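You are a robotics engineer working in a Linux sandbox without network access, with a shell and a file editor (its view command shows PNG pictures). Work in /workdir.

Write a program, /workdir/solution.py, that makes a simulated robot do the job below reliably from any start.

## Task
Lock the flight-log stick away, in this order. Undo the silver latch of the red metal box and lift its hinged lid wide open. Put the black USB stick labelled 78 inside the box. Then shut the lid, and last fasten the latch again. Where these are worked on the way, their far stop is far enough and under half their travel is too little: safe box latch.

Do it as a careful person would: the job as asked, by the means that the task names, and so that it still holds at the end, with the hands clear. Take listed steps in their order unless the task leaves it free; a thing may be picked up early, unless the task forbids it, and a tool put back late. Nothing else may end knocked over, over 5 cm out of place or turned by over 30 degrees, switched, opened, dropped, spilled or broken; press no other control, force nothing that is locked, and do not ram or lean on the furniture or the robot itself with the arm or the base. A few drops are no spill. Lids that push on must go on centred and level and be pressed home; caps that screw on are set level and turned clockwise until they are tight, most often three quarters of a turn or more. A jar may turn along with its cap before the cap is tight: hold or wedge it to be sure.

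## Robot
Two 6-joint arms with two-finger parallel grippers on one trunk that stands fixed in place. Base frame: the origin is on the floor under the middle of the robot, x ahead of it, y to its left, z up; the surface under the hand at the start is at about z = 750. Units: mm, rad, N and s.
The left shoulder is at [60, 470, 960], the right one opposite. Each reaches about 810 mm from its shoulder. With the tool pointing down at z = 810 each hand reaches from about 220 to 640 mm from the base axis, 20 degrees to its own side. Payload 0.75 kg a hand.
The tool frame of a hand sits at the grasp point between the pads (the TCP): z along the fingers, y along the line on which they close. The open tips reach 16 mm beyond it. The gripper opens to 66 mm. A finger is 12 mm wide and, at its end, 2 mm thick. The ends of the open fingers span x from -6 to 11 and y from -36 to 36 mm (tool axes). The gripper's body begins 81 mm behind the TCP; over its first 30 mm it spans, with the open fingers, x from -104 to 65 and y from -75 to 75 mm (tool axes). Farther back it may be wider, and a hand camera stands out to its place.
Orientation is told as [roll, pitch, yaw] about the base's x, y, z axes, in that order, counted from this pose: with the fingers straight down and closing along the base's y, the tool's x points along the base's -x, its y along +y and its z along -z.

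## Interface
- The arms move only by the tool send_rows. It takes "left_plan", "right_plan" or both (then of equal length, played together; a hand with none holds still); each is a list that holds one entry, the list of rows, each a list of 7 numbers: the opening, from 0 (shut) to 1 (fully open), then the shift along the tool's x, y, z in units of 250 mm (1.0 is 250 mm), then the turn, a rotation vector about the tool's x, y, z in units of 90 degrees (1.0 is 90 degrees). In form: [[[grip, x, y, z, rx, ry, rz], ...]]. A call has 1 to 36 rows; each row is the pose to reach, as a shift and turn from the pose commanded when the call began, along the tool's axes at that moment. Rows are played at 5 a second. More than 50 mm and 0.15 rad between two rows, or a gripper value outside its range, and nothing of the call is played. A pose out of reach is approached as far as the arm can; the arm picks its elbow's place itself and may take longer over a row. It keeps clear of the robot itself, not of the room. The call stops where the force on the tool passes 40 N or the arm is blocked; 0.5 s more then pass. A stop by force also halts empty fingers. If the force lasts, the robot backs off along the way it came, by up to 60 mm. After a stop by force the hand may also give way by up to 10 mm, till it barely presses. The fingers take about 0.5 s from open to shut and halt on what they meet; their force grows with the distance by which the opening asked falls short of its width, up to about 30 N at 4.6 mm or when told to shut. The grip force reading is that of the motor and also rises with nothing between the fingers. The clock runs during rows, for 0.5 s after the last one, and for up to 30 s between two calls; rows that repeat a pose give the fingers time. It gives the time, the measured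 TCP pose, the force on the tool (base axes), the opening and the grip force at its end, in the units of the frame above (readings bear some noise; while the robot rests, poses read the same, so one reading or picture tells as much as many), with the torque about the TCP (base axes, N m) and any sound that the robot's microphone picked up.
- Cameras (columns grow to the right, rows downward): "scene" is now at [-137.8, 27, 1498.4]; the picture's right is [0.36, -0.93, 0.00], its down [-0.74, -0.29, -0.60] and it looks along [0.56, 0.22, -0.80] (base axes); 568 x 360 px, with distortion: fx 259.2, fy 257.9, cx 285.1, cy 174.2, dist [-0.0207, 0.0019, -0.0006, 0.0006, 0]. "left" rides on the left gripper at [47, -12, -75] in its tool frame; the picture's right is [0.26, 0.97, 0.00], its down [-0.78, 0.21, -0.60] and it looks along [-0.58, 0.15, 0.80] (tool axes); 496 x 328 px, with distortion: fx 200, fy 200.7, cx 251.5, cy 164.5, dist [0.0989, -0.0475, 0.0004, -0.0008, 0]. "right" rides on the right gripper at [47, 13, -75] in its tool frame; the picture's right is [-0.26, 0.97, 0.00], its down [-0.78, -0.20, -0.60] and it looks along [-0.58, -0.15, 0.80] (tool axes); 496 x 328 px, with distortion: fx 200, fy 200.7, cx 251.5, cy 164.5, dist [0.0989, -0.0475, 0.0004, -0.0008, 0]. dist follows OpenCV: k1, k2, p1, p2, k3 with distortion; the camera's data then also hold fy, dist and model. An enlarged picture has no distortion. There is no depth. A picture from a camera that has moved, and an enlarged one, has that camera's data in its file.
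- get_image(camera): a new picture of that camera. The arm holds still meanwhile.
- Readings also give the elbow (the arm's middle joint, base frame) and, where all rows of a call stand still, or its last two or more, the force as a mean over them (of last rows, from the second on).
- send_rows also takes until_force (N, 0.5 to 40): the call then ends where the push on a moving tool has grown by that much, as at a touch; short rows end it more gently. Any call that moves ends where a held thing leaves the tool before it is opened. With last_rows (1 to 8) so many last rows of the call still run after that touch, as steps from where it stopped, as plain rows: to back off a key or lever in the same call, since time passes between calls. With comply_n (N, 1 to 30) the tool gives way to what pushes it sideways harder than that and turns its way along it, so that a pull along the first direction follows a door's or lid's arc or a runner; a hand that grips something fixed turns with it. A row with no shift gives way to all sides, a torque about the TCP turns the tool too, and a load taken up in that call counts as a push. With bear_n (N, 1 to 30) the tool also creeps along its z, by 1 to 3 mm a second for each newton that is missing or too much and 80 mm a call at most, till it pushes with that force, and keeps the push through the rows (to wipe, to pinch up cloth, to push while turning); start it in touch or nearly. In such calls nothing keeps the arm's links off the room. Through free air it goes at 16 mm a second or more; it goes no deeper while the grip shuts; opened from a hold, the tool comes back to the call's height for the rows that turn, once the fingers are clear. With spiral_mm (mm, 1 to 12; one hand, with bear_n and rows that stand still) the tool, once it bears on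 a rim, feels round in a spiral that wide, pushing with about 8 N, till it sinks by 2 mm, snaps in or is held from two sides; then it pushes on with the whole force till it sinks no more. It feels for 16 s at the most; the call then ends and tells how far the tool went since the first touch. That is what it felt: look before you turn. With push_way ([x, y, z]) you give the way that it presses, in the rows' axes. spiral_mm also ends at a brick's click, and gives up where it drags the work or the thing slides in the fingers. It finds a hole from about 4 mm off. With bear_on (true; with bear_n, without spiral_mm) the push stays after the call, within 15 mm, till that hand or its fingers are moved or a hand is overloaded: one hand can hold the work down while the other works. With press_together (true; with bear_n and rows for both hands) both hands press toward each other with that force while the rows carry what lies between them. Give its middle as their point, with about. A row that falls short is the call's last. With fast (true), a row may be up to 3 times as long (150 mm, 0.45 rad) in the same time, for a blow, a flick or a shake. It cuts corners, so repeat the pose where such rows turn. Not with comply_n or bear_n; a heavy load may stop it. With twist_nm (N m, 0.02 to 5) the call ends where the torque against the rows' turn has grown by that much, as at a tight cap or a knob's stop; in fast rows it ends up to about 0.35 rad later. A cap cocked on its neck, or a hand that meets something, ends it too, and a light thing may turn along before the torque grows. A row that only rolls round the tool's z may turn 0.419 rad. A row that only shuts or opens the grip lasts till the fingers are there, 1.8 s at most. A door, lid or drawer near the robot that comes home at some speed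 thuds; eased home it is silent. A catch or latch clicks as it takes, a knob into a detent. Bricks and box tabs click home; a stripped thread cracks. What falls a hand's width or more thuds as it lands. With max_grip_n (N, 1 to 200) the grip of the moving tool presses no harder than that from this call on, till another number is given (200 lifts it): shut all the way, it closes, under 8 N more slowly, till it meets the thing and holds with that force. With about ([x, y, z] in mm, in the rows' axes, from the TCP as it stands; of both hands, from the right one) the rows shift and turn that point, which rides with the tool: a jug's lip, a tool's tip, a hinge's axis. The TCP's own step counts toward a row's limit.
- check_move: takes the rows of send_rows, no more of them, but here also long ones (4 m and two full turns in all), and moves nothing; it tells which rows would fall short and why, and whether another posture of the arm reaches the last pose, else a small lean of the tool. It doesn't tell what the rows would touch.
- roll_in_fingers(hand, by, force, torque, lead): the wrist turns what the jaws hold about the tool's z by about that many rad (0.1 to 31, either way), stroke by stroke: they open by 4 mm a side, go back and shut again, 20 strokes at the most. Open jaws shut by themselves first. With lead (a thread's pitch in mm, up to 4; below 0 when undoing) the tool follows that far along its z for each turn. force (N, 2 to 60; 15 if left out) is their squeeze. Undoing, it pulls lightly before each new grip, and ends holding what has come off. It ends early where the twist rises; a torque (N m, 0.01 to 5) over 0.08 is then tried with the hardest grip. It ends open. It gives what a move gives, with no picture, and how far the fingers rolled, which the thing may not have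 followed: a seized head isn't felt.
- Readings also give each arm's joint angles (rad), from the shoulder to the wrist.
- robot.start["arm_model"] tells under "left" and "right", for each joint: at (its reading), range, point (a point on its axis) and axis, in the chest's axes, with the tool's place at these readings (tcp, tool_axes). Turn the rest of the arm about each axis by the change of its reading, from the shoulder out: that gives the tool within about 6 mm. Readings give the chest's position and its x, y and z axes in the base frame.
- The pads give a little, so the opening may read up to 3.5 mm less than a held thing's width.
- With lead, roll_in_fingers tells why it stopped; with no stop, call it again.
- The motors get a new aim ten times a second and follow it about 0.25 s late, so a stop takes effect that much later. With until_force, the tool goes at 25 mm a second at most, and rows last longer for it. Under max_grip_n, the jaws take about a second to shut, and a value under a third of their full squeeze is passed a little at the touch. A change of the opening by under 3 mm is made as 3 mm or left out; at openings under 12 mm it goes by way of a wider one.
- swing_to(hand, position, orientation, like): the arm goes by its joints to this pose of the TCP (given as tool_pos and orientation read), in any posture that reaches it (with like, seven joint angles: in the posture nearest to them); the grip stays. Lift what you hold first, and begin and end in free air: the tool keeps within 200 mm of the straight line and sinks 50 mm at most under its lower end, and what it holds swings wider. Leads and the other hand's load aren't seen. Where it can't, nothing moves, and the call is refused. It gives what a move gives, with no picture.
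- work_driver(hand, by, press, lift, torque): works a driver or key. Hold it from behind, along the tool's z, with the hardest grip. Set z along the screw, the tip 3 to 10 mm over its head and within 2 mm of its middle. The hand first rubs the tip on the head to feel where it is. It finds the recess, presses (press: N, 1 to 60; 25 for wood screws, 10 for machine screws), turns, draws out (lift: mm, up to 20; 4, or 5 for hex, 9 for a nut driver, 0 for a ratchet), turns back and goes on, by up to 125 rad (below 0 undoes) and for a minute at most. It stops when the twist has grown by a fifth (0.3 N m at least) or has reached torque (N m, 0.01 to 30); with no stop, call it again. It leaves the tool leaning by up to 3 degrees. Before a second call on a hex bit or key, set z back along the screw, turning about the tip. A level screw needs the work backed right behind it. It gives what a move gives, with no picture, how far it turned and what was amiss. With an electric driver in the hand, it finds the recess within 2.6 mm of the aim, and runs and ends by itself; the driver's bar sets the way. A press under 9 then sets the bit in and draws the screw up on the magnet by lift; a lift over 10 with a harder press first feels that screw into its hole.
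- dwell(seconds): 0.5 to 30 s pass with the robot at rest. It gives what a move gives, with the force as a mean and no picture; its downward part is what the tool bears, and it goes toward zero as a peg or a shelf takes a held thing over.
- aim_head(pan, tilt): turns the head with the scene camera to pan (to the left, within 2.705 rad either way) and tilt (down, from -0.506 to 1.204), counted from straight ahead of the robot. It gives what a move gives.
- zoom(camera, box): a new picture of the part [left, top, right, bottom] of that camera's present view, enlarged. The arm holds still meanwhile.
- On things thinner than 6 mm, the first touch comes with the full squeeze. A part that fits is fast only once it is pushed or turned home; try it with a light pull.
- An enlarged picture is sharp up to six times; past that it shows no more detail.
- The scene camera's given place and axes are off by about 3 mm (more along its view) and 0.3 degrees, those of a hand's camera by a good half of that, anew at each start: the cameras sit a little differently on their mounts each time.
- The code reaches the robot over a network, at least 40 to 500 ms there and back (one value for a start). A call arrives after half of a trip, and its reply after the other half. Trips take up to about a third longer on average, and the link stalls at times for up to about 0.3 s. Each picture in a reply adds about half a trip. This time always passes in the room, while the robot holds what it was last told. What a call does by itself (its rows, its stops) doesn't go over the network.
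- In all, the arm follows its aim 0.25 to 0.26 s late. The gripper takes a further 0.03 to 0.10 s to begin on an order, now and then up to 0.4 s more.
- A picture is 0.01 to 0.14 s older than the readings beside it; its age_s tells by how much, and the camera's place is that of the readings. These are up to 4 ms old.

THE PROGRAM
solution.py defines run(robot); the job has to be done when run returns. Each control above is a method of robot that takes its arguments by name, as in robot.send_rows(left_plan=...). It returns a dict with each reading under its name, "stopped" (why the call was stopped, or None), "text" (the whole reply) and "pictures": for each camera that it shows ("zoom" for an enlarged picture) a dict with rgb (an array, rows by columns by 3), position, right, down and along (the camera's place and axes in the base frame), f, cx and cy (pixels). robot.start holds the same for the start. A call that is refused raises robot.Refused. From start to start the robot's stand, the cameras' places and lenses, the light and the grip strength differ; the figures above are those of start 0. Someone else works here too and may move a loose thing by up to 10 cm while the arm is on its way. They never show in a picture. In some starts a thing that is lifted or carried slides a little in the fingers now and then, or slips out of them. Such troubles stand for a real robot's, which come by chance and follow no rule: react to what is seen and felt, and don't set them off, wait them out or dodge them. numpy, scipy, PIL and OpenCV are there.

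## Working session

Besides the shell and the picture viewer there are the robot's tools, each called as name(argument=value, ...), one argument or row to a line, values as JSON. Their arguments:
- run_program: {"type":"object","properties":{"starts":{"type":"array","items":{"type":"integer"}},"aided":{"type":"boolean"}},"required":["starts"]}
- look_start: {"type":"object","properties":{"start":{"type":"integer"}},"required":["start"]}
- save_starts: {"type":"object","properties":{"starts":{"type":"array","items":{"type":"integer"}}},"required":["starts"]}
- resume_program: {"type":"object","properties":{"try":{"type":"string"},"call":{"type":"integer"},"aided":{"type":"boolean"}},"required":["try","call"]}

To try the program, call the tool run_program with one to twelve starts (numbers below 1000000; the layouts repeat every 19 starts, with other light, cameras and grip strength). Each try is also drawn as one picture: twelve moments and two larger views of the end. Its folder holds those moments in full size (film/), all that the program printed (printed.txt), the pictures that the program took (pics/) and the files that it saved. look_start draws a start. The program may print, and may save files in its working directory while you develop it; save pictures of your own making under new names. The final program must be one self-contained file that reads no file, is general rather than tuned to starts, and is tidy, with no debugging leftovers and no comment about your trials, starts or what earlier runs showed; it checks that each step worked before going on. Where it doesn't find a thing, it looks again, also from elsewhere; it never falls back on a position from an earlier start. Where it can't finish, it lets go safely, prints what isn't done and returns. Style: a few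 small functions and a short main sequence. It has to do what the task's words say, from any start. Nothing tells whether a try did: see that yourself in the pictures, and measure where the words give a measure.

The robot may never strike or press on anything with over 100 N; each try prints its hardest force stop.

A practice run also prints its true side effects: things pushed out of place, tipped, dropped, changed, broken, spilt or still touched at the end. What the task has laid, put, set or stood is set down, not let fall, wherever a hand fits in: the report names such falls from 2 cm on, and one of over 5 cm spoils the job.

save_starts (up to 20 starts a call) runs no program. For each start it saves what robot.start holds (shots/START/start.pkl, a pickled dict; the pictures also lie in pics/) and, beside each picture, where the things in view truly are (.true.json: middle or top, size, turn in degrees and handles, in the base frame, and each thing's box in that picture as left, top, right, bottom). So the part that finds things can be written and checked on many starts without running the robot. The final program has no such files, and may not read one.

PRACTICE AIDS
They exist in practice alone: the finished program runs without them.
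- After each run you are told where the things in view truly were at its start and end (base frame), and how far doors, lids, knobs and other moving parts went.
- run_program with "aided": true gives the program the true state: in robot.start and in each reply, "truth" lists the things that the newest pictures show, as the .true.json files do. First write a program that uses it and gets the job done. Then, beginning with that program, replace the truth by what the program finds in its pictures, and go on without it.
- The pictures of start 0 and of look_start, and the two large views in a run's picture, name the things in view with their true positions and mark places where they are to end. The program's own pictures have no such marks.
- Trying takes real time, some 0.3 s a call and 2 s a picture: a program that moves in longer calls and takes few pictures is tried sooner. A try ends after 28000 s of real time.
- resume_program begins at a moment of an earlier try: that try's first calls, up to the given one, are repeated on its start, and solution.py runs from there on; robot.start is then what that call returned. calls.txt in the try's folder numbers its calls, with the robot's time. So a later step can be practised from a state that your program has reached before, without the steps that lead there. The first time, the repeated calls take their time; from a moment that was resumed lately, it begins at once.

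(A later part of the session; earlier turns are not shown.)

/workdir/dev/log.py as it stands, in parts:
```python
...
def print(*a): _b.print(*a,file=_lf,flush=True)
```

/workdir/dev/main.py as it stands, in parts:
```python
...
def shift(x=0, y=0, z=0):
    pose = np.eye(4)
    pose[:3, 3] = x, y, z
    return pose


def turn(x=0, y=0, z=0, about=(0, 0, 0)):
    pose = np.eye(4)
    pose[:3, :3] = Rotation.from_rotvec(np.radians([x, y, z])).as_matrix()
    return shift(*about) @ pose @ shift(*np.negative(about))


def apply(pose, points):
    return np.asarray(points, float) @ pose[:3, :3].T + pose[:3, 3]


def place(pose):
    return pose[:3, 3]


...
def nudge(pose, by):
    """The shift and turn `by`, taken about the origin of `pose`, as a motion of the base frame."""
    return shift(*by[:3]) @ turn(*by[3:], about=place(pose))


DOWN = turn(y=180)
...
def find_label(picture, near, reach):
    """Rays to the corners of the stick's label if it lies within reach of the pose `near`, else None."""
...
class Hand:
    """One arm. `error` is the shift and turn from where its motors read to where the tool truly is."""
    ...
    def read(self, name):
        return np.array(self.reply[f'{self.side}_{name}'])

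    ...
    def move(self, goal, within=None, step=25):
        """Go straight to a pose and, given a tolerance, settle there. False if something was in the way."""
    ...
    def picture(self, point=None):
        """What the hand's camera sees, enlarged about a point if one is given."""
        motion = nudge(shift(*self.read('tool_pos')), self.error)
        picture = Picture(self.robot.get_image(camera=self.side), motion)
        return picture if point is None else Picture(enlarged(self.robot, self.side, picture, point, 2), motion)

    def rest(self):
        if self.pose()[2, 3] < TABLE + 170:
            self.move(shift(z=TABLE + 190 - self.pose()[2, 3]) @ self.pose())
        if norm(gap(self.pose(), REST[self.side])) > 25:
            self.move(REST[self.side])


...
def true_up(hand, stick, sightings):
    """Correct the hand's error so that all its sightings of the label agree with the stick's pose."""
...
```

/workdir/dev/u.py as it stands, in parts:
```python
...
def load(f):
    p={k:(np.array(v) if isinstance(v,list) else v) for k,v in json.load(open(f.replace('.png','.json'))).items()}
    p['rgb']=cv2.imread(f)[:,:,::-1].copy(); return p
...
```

```bash
cd /workdir; cat > dev/s1.py <<'E'

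def _main(robot):
    left,right=Hand(robot,'left'),Hand(robot,'right'); right.rest(); right.opening=66
    stick=shift(594.4,-149,762.5)@turn(z=86); sightings=[]; shots=[]
    def T(x,y,z,yaw,lean): return shift(x,y,z)@turn(z=yaw)@turn(y=lean)@DOWN
    right.move(T(360,-250,890,-130,45))
    for p in [(480,-200,860,-130,45),(530,-200,820,-125,42),(565,-195,800,-121,40)]:
        right.move(T(*p),within=3); pic=right.picture(place(stick)); rays=find_label(pic,stick,60)
        if rays is not None:
            reading=shift(*right.read('tool_pos')); sightings.append((reading,inv(nudge(reading,right.error))@pic.pose,rays)); true_up(right,stick,sightings)
    for p in [(530,-200,850,-125,60),(540,-200,880,-125,80),(520,-150,890,-150,80),(500,-190,930,-135,80),(580,-230,880,-100,80),(610,-250,870,-85,70),(520,-260,900,-110,80),
              (420,-280,900,-60,20),(420,-280,900,0,-20),(500,-170,830,10,-55),(540,-160,800,15,-50),(540,-200,830,40,-55),(580,-230,810,65,-52),(480,-260,850,40,-50)]:
        right.move(T(*p),within=4)
        if abs(p[4])>30: shots.append(right.picture()); shots.append(right.picture((650,-130,830)))
    _pk.dump([(s.rgb,s.pose,s.lens) for s in shots],open('shots.pkl','wb'))
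E
cat dev/main.py dev/dbg.py dev/s1.py > solution.py
```

```text
(no output)
```

run_program(
  starts=[0],
  aided=true,
)

```text
start 0: the program ran to its end; ended at 56 s after 72 calls; force stops 0; side effects: none; picture: runs/012_start0/film.png
truly, at the start (base frame, mm): safe box latch middle [277.0, 80.0, 861.0], turned to 0.0 degrees (shut 0.0, open 90.0); safe box lid middle [368.0, 170.0, 853.0], turned to -0.0 degrees (shut 0.0, open 100.0); usb stick middle [594.0, -155.0, 758.0], turned -4.0 degrees; battery safe box middle [359.0, 170.0, 802.0], turned -90.0 degrees; propeller nut middle [409.0, -53.0, 907.0], turned -90.0 degrees; aisle side heavy motor middle [409.0, -53.0, 860.0], turned to -0.0 degrees (shut 0.0, open 360.0); aisle side propeller middle [601.0, -540.0, 870.0], turned -90.0 degrees; aisle side small motor middle [607.0, -556.0, 857.0], turned to 0.0 degrees (shut 0.0, open 360.0)
truly, at the end (base frame, mm): safe box latch middle [277.0, 80.0, 861.0], turned to 0.0 degrees (shut 0.0, open 90.0); safe box lid middle [368.0, 170.0, 853.0], turned to -0.0 degrees (shut 0.0, open 100.0); usb stick middle [594.0, -155.0, 758.0], turned -4.0 degrees; aisle side heavy motor middle [409.0, -53.0, 860.0], turned to -0.0 degrees (shut 0.0, open 360.0); propeller nut middle [409.0, -53.0, 907.0], turned -90.0 degrees; video receiver middle [688.0, -278.0, 793.0], turned -89.0 degrees; outer whip aerial middle [711.0, -242.0, 877.0], turned to -0.0 degrees (shut 0.0, open 75.0); receiver record button middle [673.0, -340.0, 771.0], slid to -0.0 (shut 0.0, open 1.0); receiver channel button middle [677.0, -340.0, 784.0], slid to -0.0 (shut 0.0, open 1.0); inner whip aerial middle [712.0, -319.0, 875.0], turned to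 -0.0 degrees (shut 0.0, open 75.0); marker sheet middle [667.0, -387.0, 753.0], its own corners [[627.0, -210.0, 753.0], [513.0, -484.0, 753.0], [707.0, -565.0, 753.0], [821.0, -290.0, 754.0]], 100% lying open; heavy drone middle [770.0, -25.0, 952.0], turned -90.0 degrees; white data lead middle [742.0, -38.0, 754.0]; phone middle [680.0, -426.0, 828.0], turned -93.0 degrees; black jumper wire middle [756.0, -373.0, 754.0]; phone stand middle [715.0, -428.0, 784.0], turned to 44.0 degrees (shut 0.0, open 44.0)
truly, parts that move: safe box latch turns from 0 (shut) to 90 (open) degrees: 0 at the start, 0 to 0 on the way, 0 at the end; safe box lid turns from 0 (shut) to 100 (open) degrees: -0 at the start, -0 to -0 on the way, -0 at the end; aisle side heavy motor turns from 0 (shut) to 360 (open) degrees: -0 at the start, -0 to -0 on the way, -0 at the end; aisle side small motor turns from 0 (shut) to 360 (open) degrees: 0 at the start, 0 to 0 on the way, 0 at the end; outer whip aerial turns from 0 (shut) to 75 (open) degrees: -0 at the start, -0 to -0 on the way, -0 at the end; inner whip aerial turns from 0 (shut) to 75 (open) degrees: -0 at the start, -0 to -0 on the way, -0 at the end; inner heavy motor turns from 0 (shut) to 360 (open) degrees: -0 at the start, -0 to -0 on the way, -0 at the end; receiver band button slides from 0 (shut) to 1 (open) mm: -0 at the start, -0 to -0 on the way, -0 at the end
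```

```bash
cd /workdir; grep true_up runs/012_start0/log.txt; cat > dev/sv.py <<'E'
import sys,pickle,cv2,numpy as np
S=pickle.load(open('runs/012_start0/shots.pkl','rb')); n=int(sys.argv[1]); sc=float(sys.argv[2]); ims=[]
for i in map(int,sys.argv[3:]):
    im=(255*(S[i][0][:,:,::-1]/255.)**0.55).astype(np.uint8); im=cv2.resize(im,None,fx=sc,fy=sc,interpolation=cv2.INTER_CUBIC); cv2.putText(im,str(i),(2,14),0,.5,(0,255,255)); ims.append(im)
ims+=[ims[0]*0]*(-len(ims)%n)
cv2.imwrite('/tmp/m.png',np.vstack([np.hstack(ims[i:i+n]) for i in range(0,len(ims),n)]))
E
python3 dev/sv.py 4 1 1 3 5 7 9 11 13 15 17 19 21 23
```

```text
  7     true_up [-4.  -9.3 -1.8 -1.9 -0.6 -0.1] (0.0s)
 11     true_up [-1.5 -4.8  6.8 -3.9  1.5 -0.5] (0.0s)
 14     true_up [-3.2 -5.6  2.4 -3.3 -0.1 -0.3] (0.0s)
```

View /tmp/m.png

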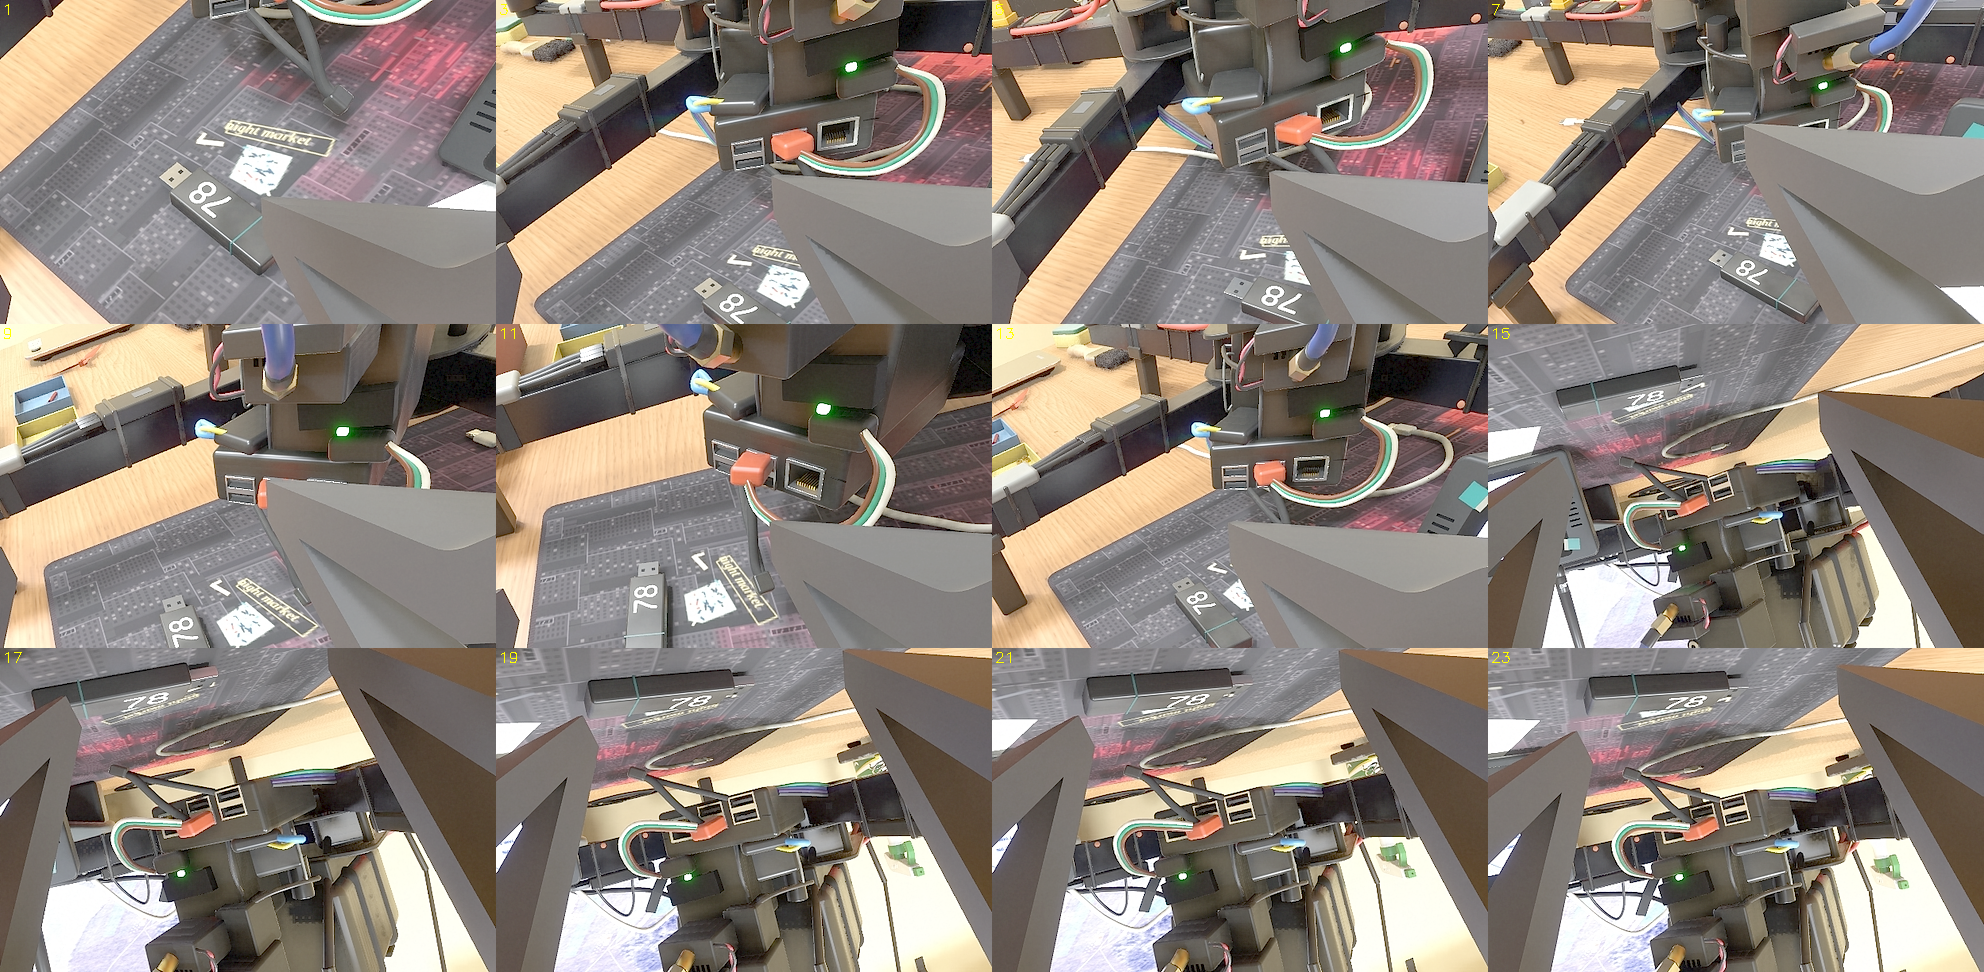

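```bash
cd /workdir; python3 dev/sv.py 2 2 5 11 7 13; python3 -c "
import pickle;S=pickle.load(open('runs/012_start0/shots.pkl','rb'));print(S[5][0].shape)"; grep ' r ' runs/012_start0/log.txt | tail -12 | cut -c1-150
```

```text
(324, 496, 3)
 37 r 31.8 n7 [ 581. -229.  883.] e [1.2 1.4 3.5] 0.5 F [-17  -1   6] w 66.0 
 41 r 34.1 n4 [ 610. -249.  869.] e [ 0.2  1.1 -1.3] 0.6 F [-27  -1   6] w 66.0 
 45 r 36.5 n5 [ 519. -261.  897.] e [-1.5 -1.1 -3.3] 1.1 F [ 14  -1 -11] w 66.0 
 49 r 40.9 n14 [ 419. -279.  901.] e [-0.7  1.2  0.8] 0.5 F [-2  0 -9] w 66.0 
 50 r 44.2 n13 [ 421. -281.  900.] e [ 0.7 -1.3 -0.2] 0.7 F [14  8 -3] w 66.0 
 51 r 46.3 n7 [ 501. -170.  835.] e [0.7 0.4 4.6] 0.3 F [ -8 -10   7] w 66.0 
 52 r 47.2 n1 [ 501. -167.  831.] e [1.2 2.6 1.3] 0.7 F [-3 -2  6] w 66.0 
 56 r 49.2 n3 [ 538. -163.  797.] e [-2.1 -2.9 -2.9] 0.4 F [-12  -6   8] w 66.0 
 57 r 50.1 n1 [ 541. -161.  799.] e [ 1.2 -1.1 -0.9] 0.5 F [-11  -8   6] w 66.0 
 61 r 52.1 n5 [ 538. -178.  807.] e [ -2.4  22.3 -23.1] 14.2 F [ 12  10 -10] w 66.0 
 65 r 53.8 n8 [ 538. -179.  807.] e [-41.9  50.6  -2.7] 38.0 F [  8   8 -11] w 66.0 
 69 r 55.5 n5 [ 534. -182.  815.] e [ 54.3  77.6 -34.9] 12.9 F [12  9 -9] w 66.0 
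```

View /tmp/m.png

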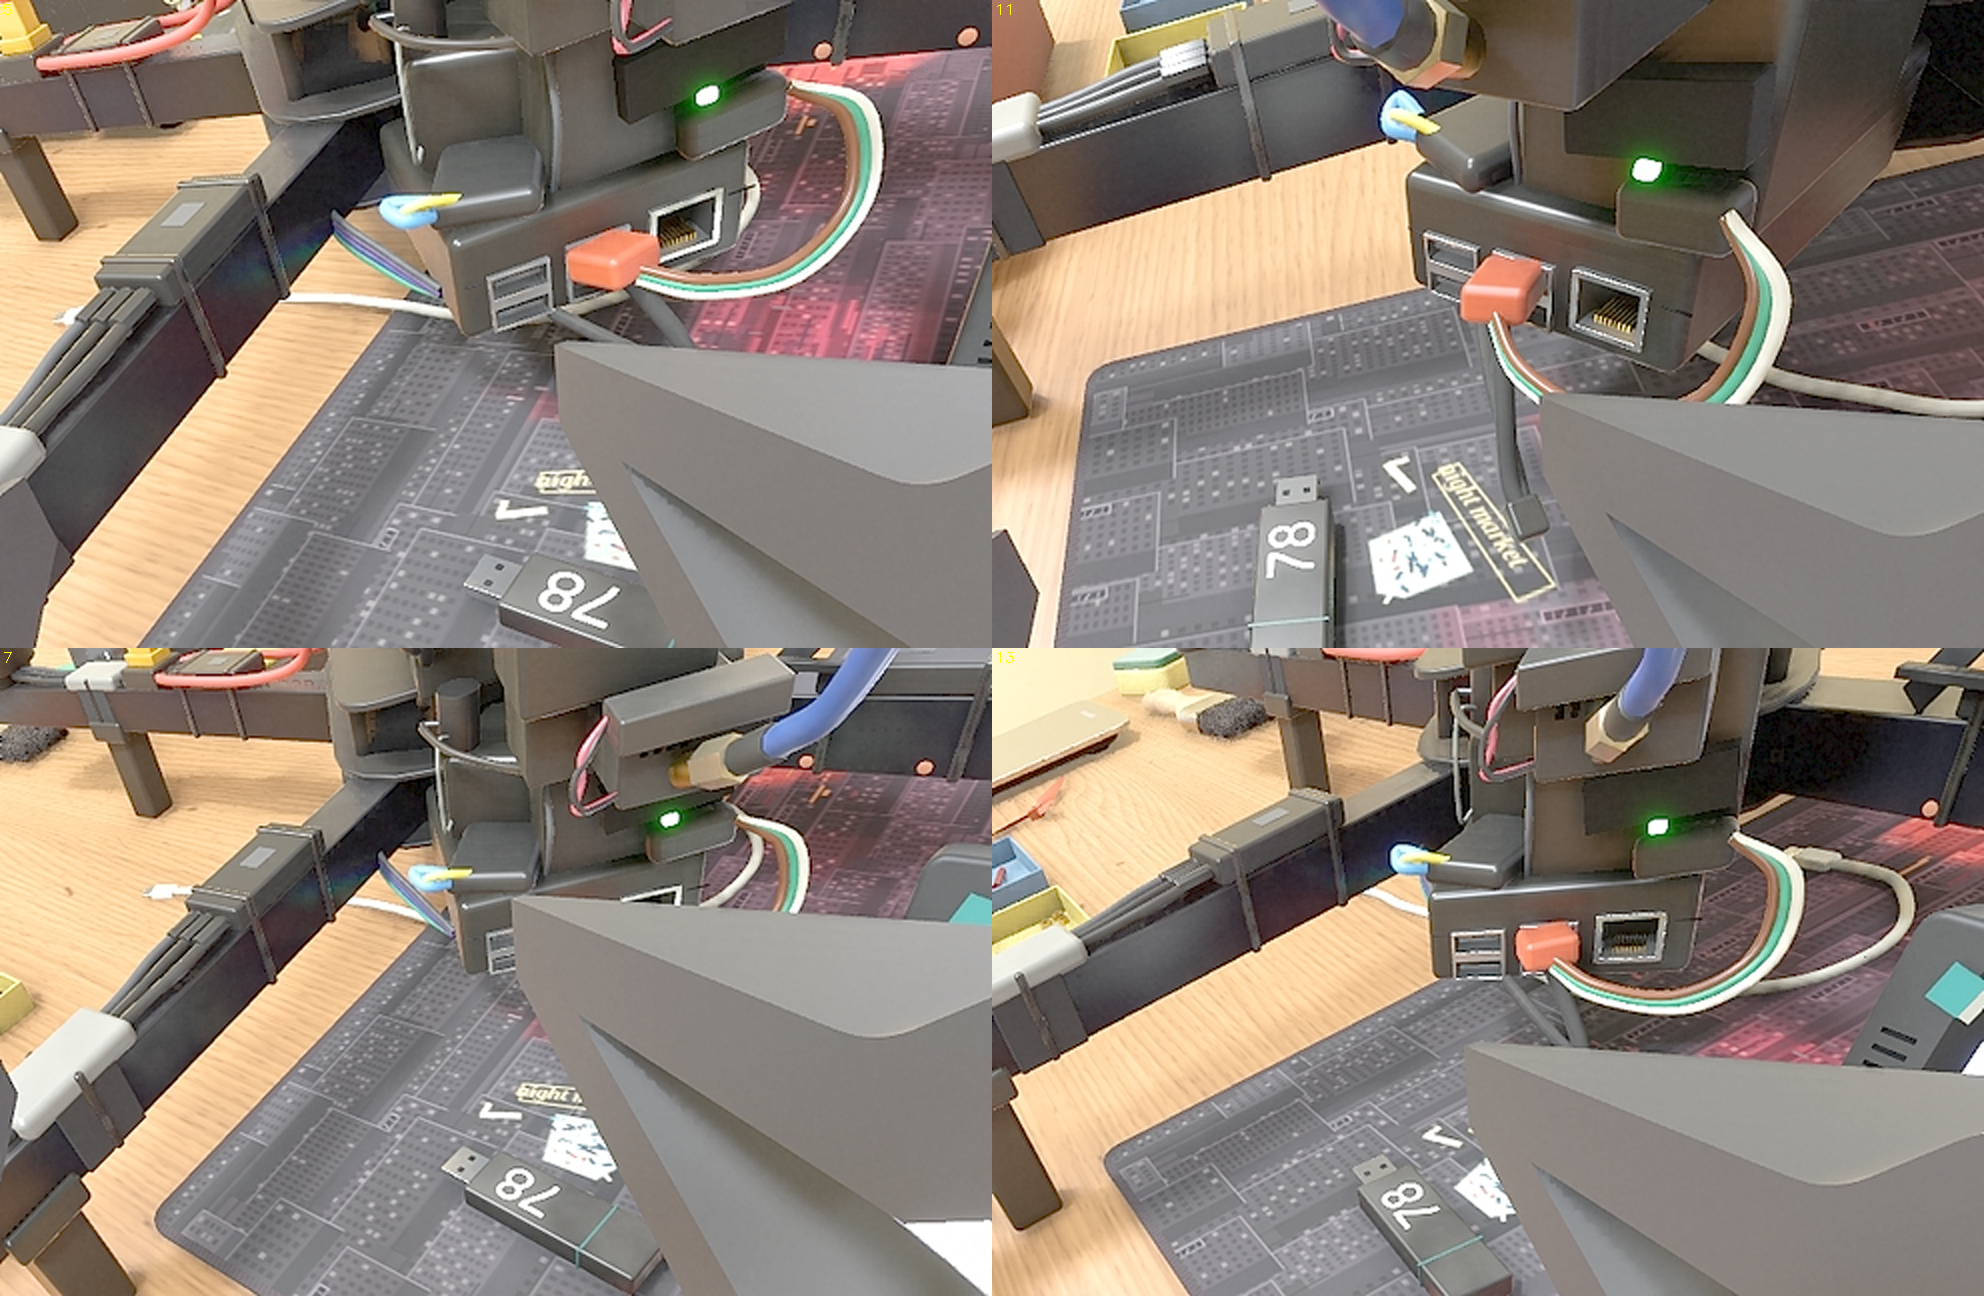

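```bash
cd /workdir; cat > dev/tri.py <<'E'
import sys,pickle; sys.path.insert(0,'dev')
from main import *
np.set_printoptions(suppress=True,precision=0)
S=pickle.load(open('runs/012_start0/shots.pkl','rb')); O={5:(0,0),11:(992,0),7:(0,648),13:(992,648)}
P={'label':{5:(577,600),11:(1290,550),7:(530,1190),13:(1403,1205)},'piBL':{5:(468,337),11:(1418,288),7:(470,972),13:(1437,977)},'piTL':{5:(443,243),11:(1408,178),7:(455,912),13:(1428,893)},
'piTR':{5:(747,148),13:(1703,874)},'piBR':{5:(735,240),11:(1680,370),13:(1692,965)},'led':{5:(707,95),11:(1646,169),7:(670,819),13:(1658,826)},'blue':{5:(395,210),11:(1398,112),7:(420,877),13:(1402,858)},
'red':{5:(603,270),11:(1492,310),13:(1545,948)},'sma':{11:(1430,50),7:(712,762),13:(1615,738)},'upBL':{7:(617,810),13:(1534,782)},'upBR':{11:(1572,110),13:(1703,757)},'upTL':{7:(612,718),13:(1518,672)},
'esc':{5:(180,215),7:(257,857),13:(1270,816)},'armb':{5:(222,374),11:(1265,178),7:(270,980),13:(1256,948)},'rib':{5:(880,140),11:(1790,290),13:(1803,880)},'ledboxBL':{5:(683,155),11:(1620,235),7:(652,862),13:(1638,873)},'ledboxBR':{5:(785,122),7:(733,838),13:(1735,865)},'blackBL':{5:(623,122),11:(1565,150),13:(1586,835)},'matcorner':{11:(1095,368),7:(160,1222),13:(1108,1157)}}
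names=list(P); views=list(O)
def res(x):
    out=[x[:24]/np.tile([2,2,2,1,1,1],4)]; X=x[24:].reshape(-1,3)
    for n,p in zip(names,X):
        for v,uv in P[n].items():
            T=S[v][1]; T=nudge(T,x[6*views.index(v):][:6])@T; q=apply(inv(T),p); K=S[v][2][0]
            out.append((K@(q/q[2]))[:2]-((np.array(uv)-O[v]+.5)/2-.5))
    out.append((X[0]-(594.4,-149,762.5))*2)
    return np.concatenate(out)/1.5
r=least_squares(res,np.r_[np.zeros(24),np.tile((650,-120,830),len(names))],loss='soft_l1'); print(r.x[:24].reshape(4,6),r.cost)
for n,p in zip(names,r.x[24:].reshape(-1,3)): print(n,p)
E
python3 dev/tri.py
```

```text
[[-4.  1. -0.  0.  4.  4.]
 [ 3.  0. -2.  1. -0. -1.]
 [-5.  0. -1.  0.  3.  2.]
 [-1.  1.  1. -1.  2.  0.]] 45.730893217402134
label [ 595. -149.  763.]
piBL [ 640. -100.  803.]
piTL [641. -97. 830.]
piTR [ 692. -152.  828.]
piBR [ 692. -152.  802.]
led [ 681. -145.  844.]
blue [641. -85. 838.]
red [ 655. -133.  816.]
sma [ 642. -171.  884.]
upBL [ 638. -152.  873.]
upBR [ 661. -177.  874.]
upTL [ 634. -152.  897.]
esc [624. -26. 845.]
armb [601. -43. 811.]
rib [ 698. -176.  831.]
ledboxBL [ 679. -142.  831.]
ledboxBR [ 694. -159.  832.]
blackBL [ 670. -131.  844.]
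matcorner [518. -34. 753.]
```

```bash
cd /workdir; ls; ls dev runs
```

```text
dev
mont.py
pics
runs
shots
solution.py
start0
dev:
a1.py
a2.py
a3.py
a4.py
arm.py
base.py
c2.py
c3.py
c4.py
c5.py
c6.py
clear.py
dbg.py
e1.py
e2.py
e3.py
e4.py
e5.py
ev.py
grid.py
kin.py
l1.py
lab.py
log.py
main.py
ov.py
p1.py
s1.py
sl.sh
sv.py
t1.py
t2.py
t3.py
top.py
tri.py
u.py
vis.py

runs:
002_start0
003_start0
004_start0
004_start1
004_start2
005_start0
006_start0
006_start1
006_start2
006_start3
006_start4
006_start5
007_start6
007_start7
007_start8
008_start0
009_start0
010_start1
010_start10
010_start12
010_start2
010_start6
010_start9
011_start11
011_start13
011_start14
011_start15
011_start16
011_start17
011_start18
011_start3
011_start4
011_start5
011_start7
011_start8
012_start0
```

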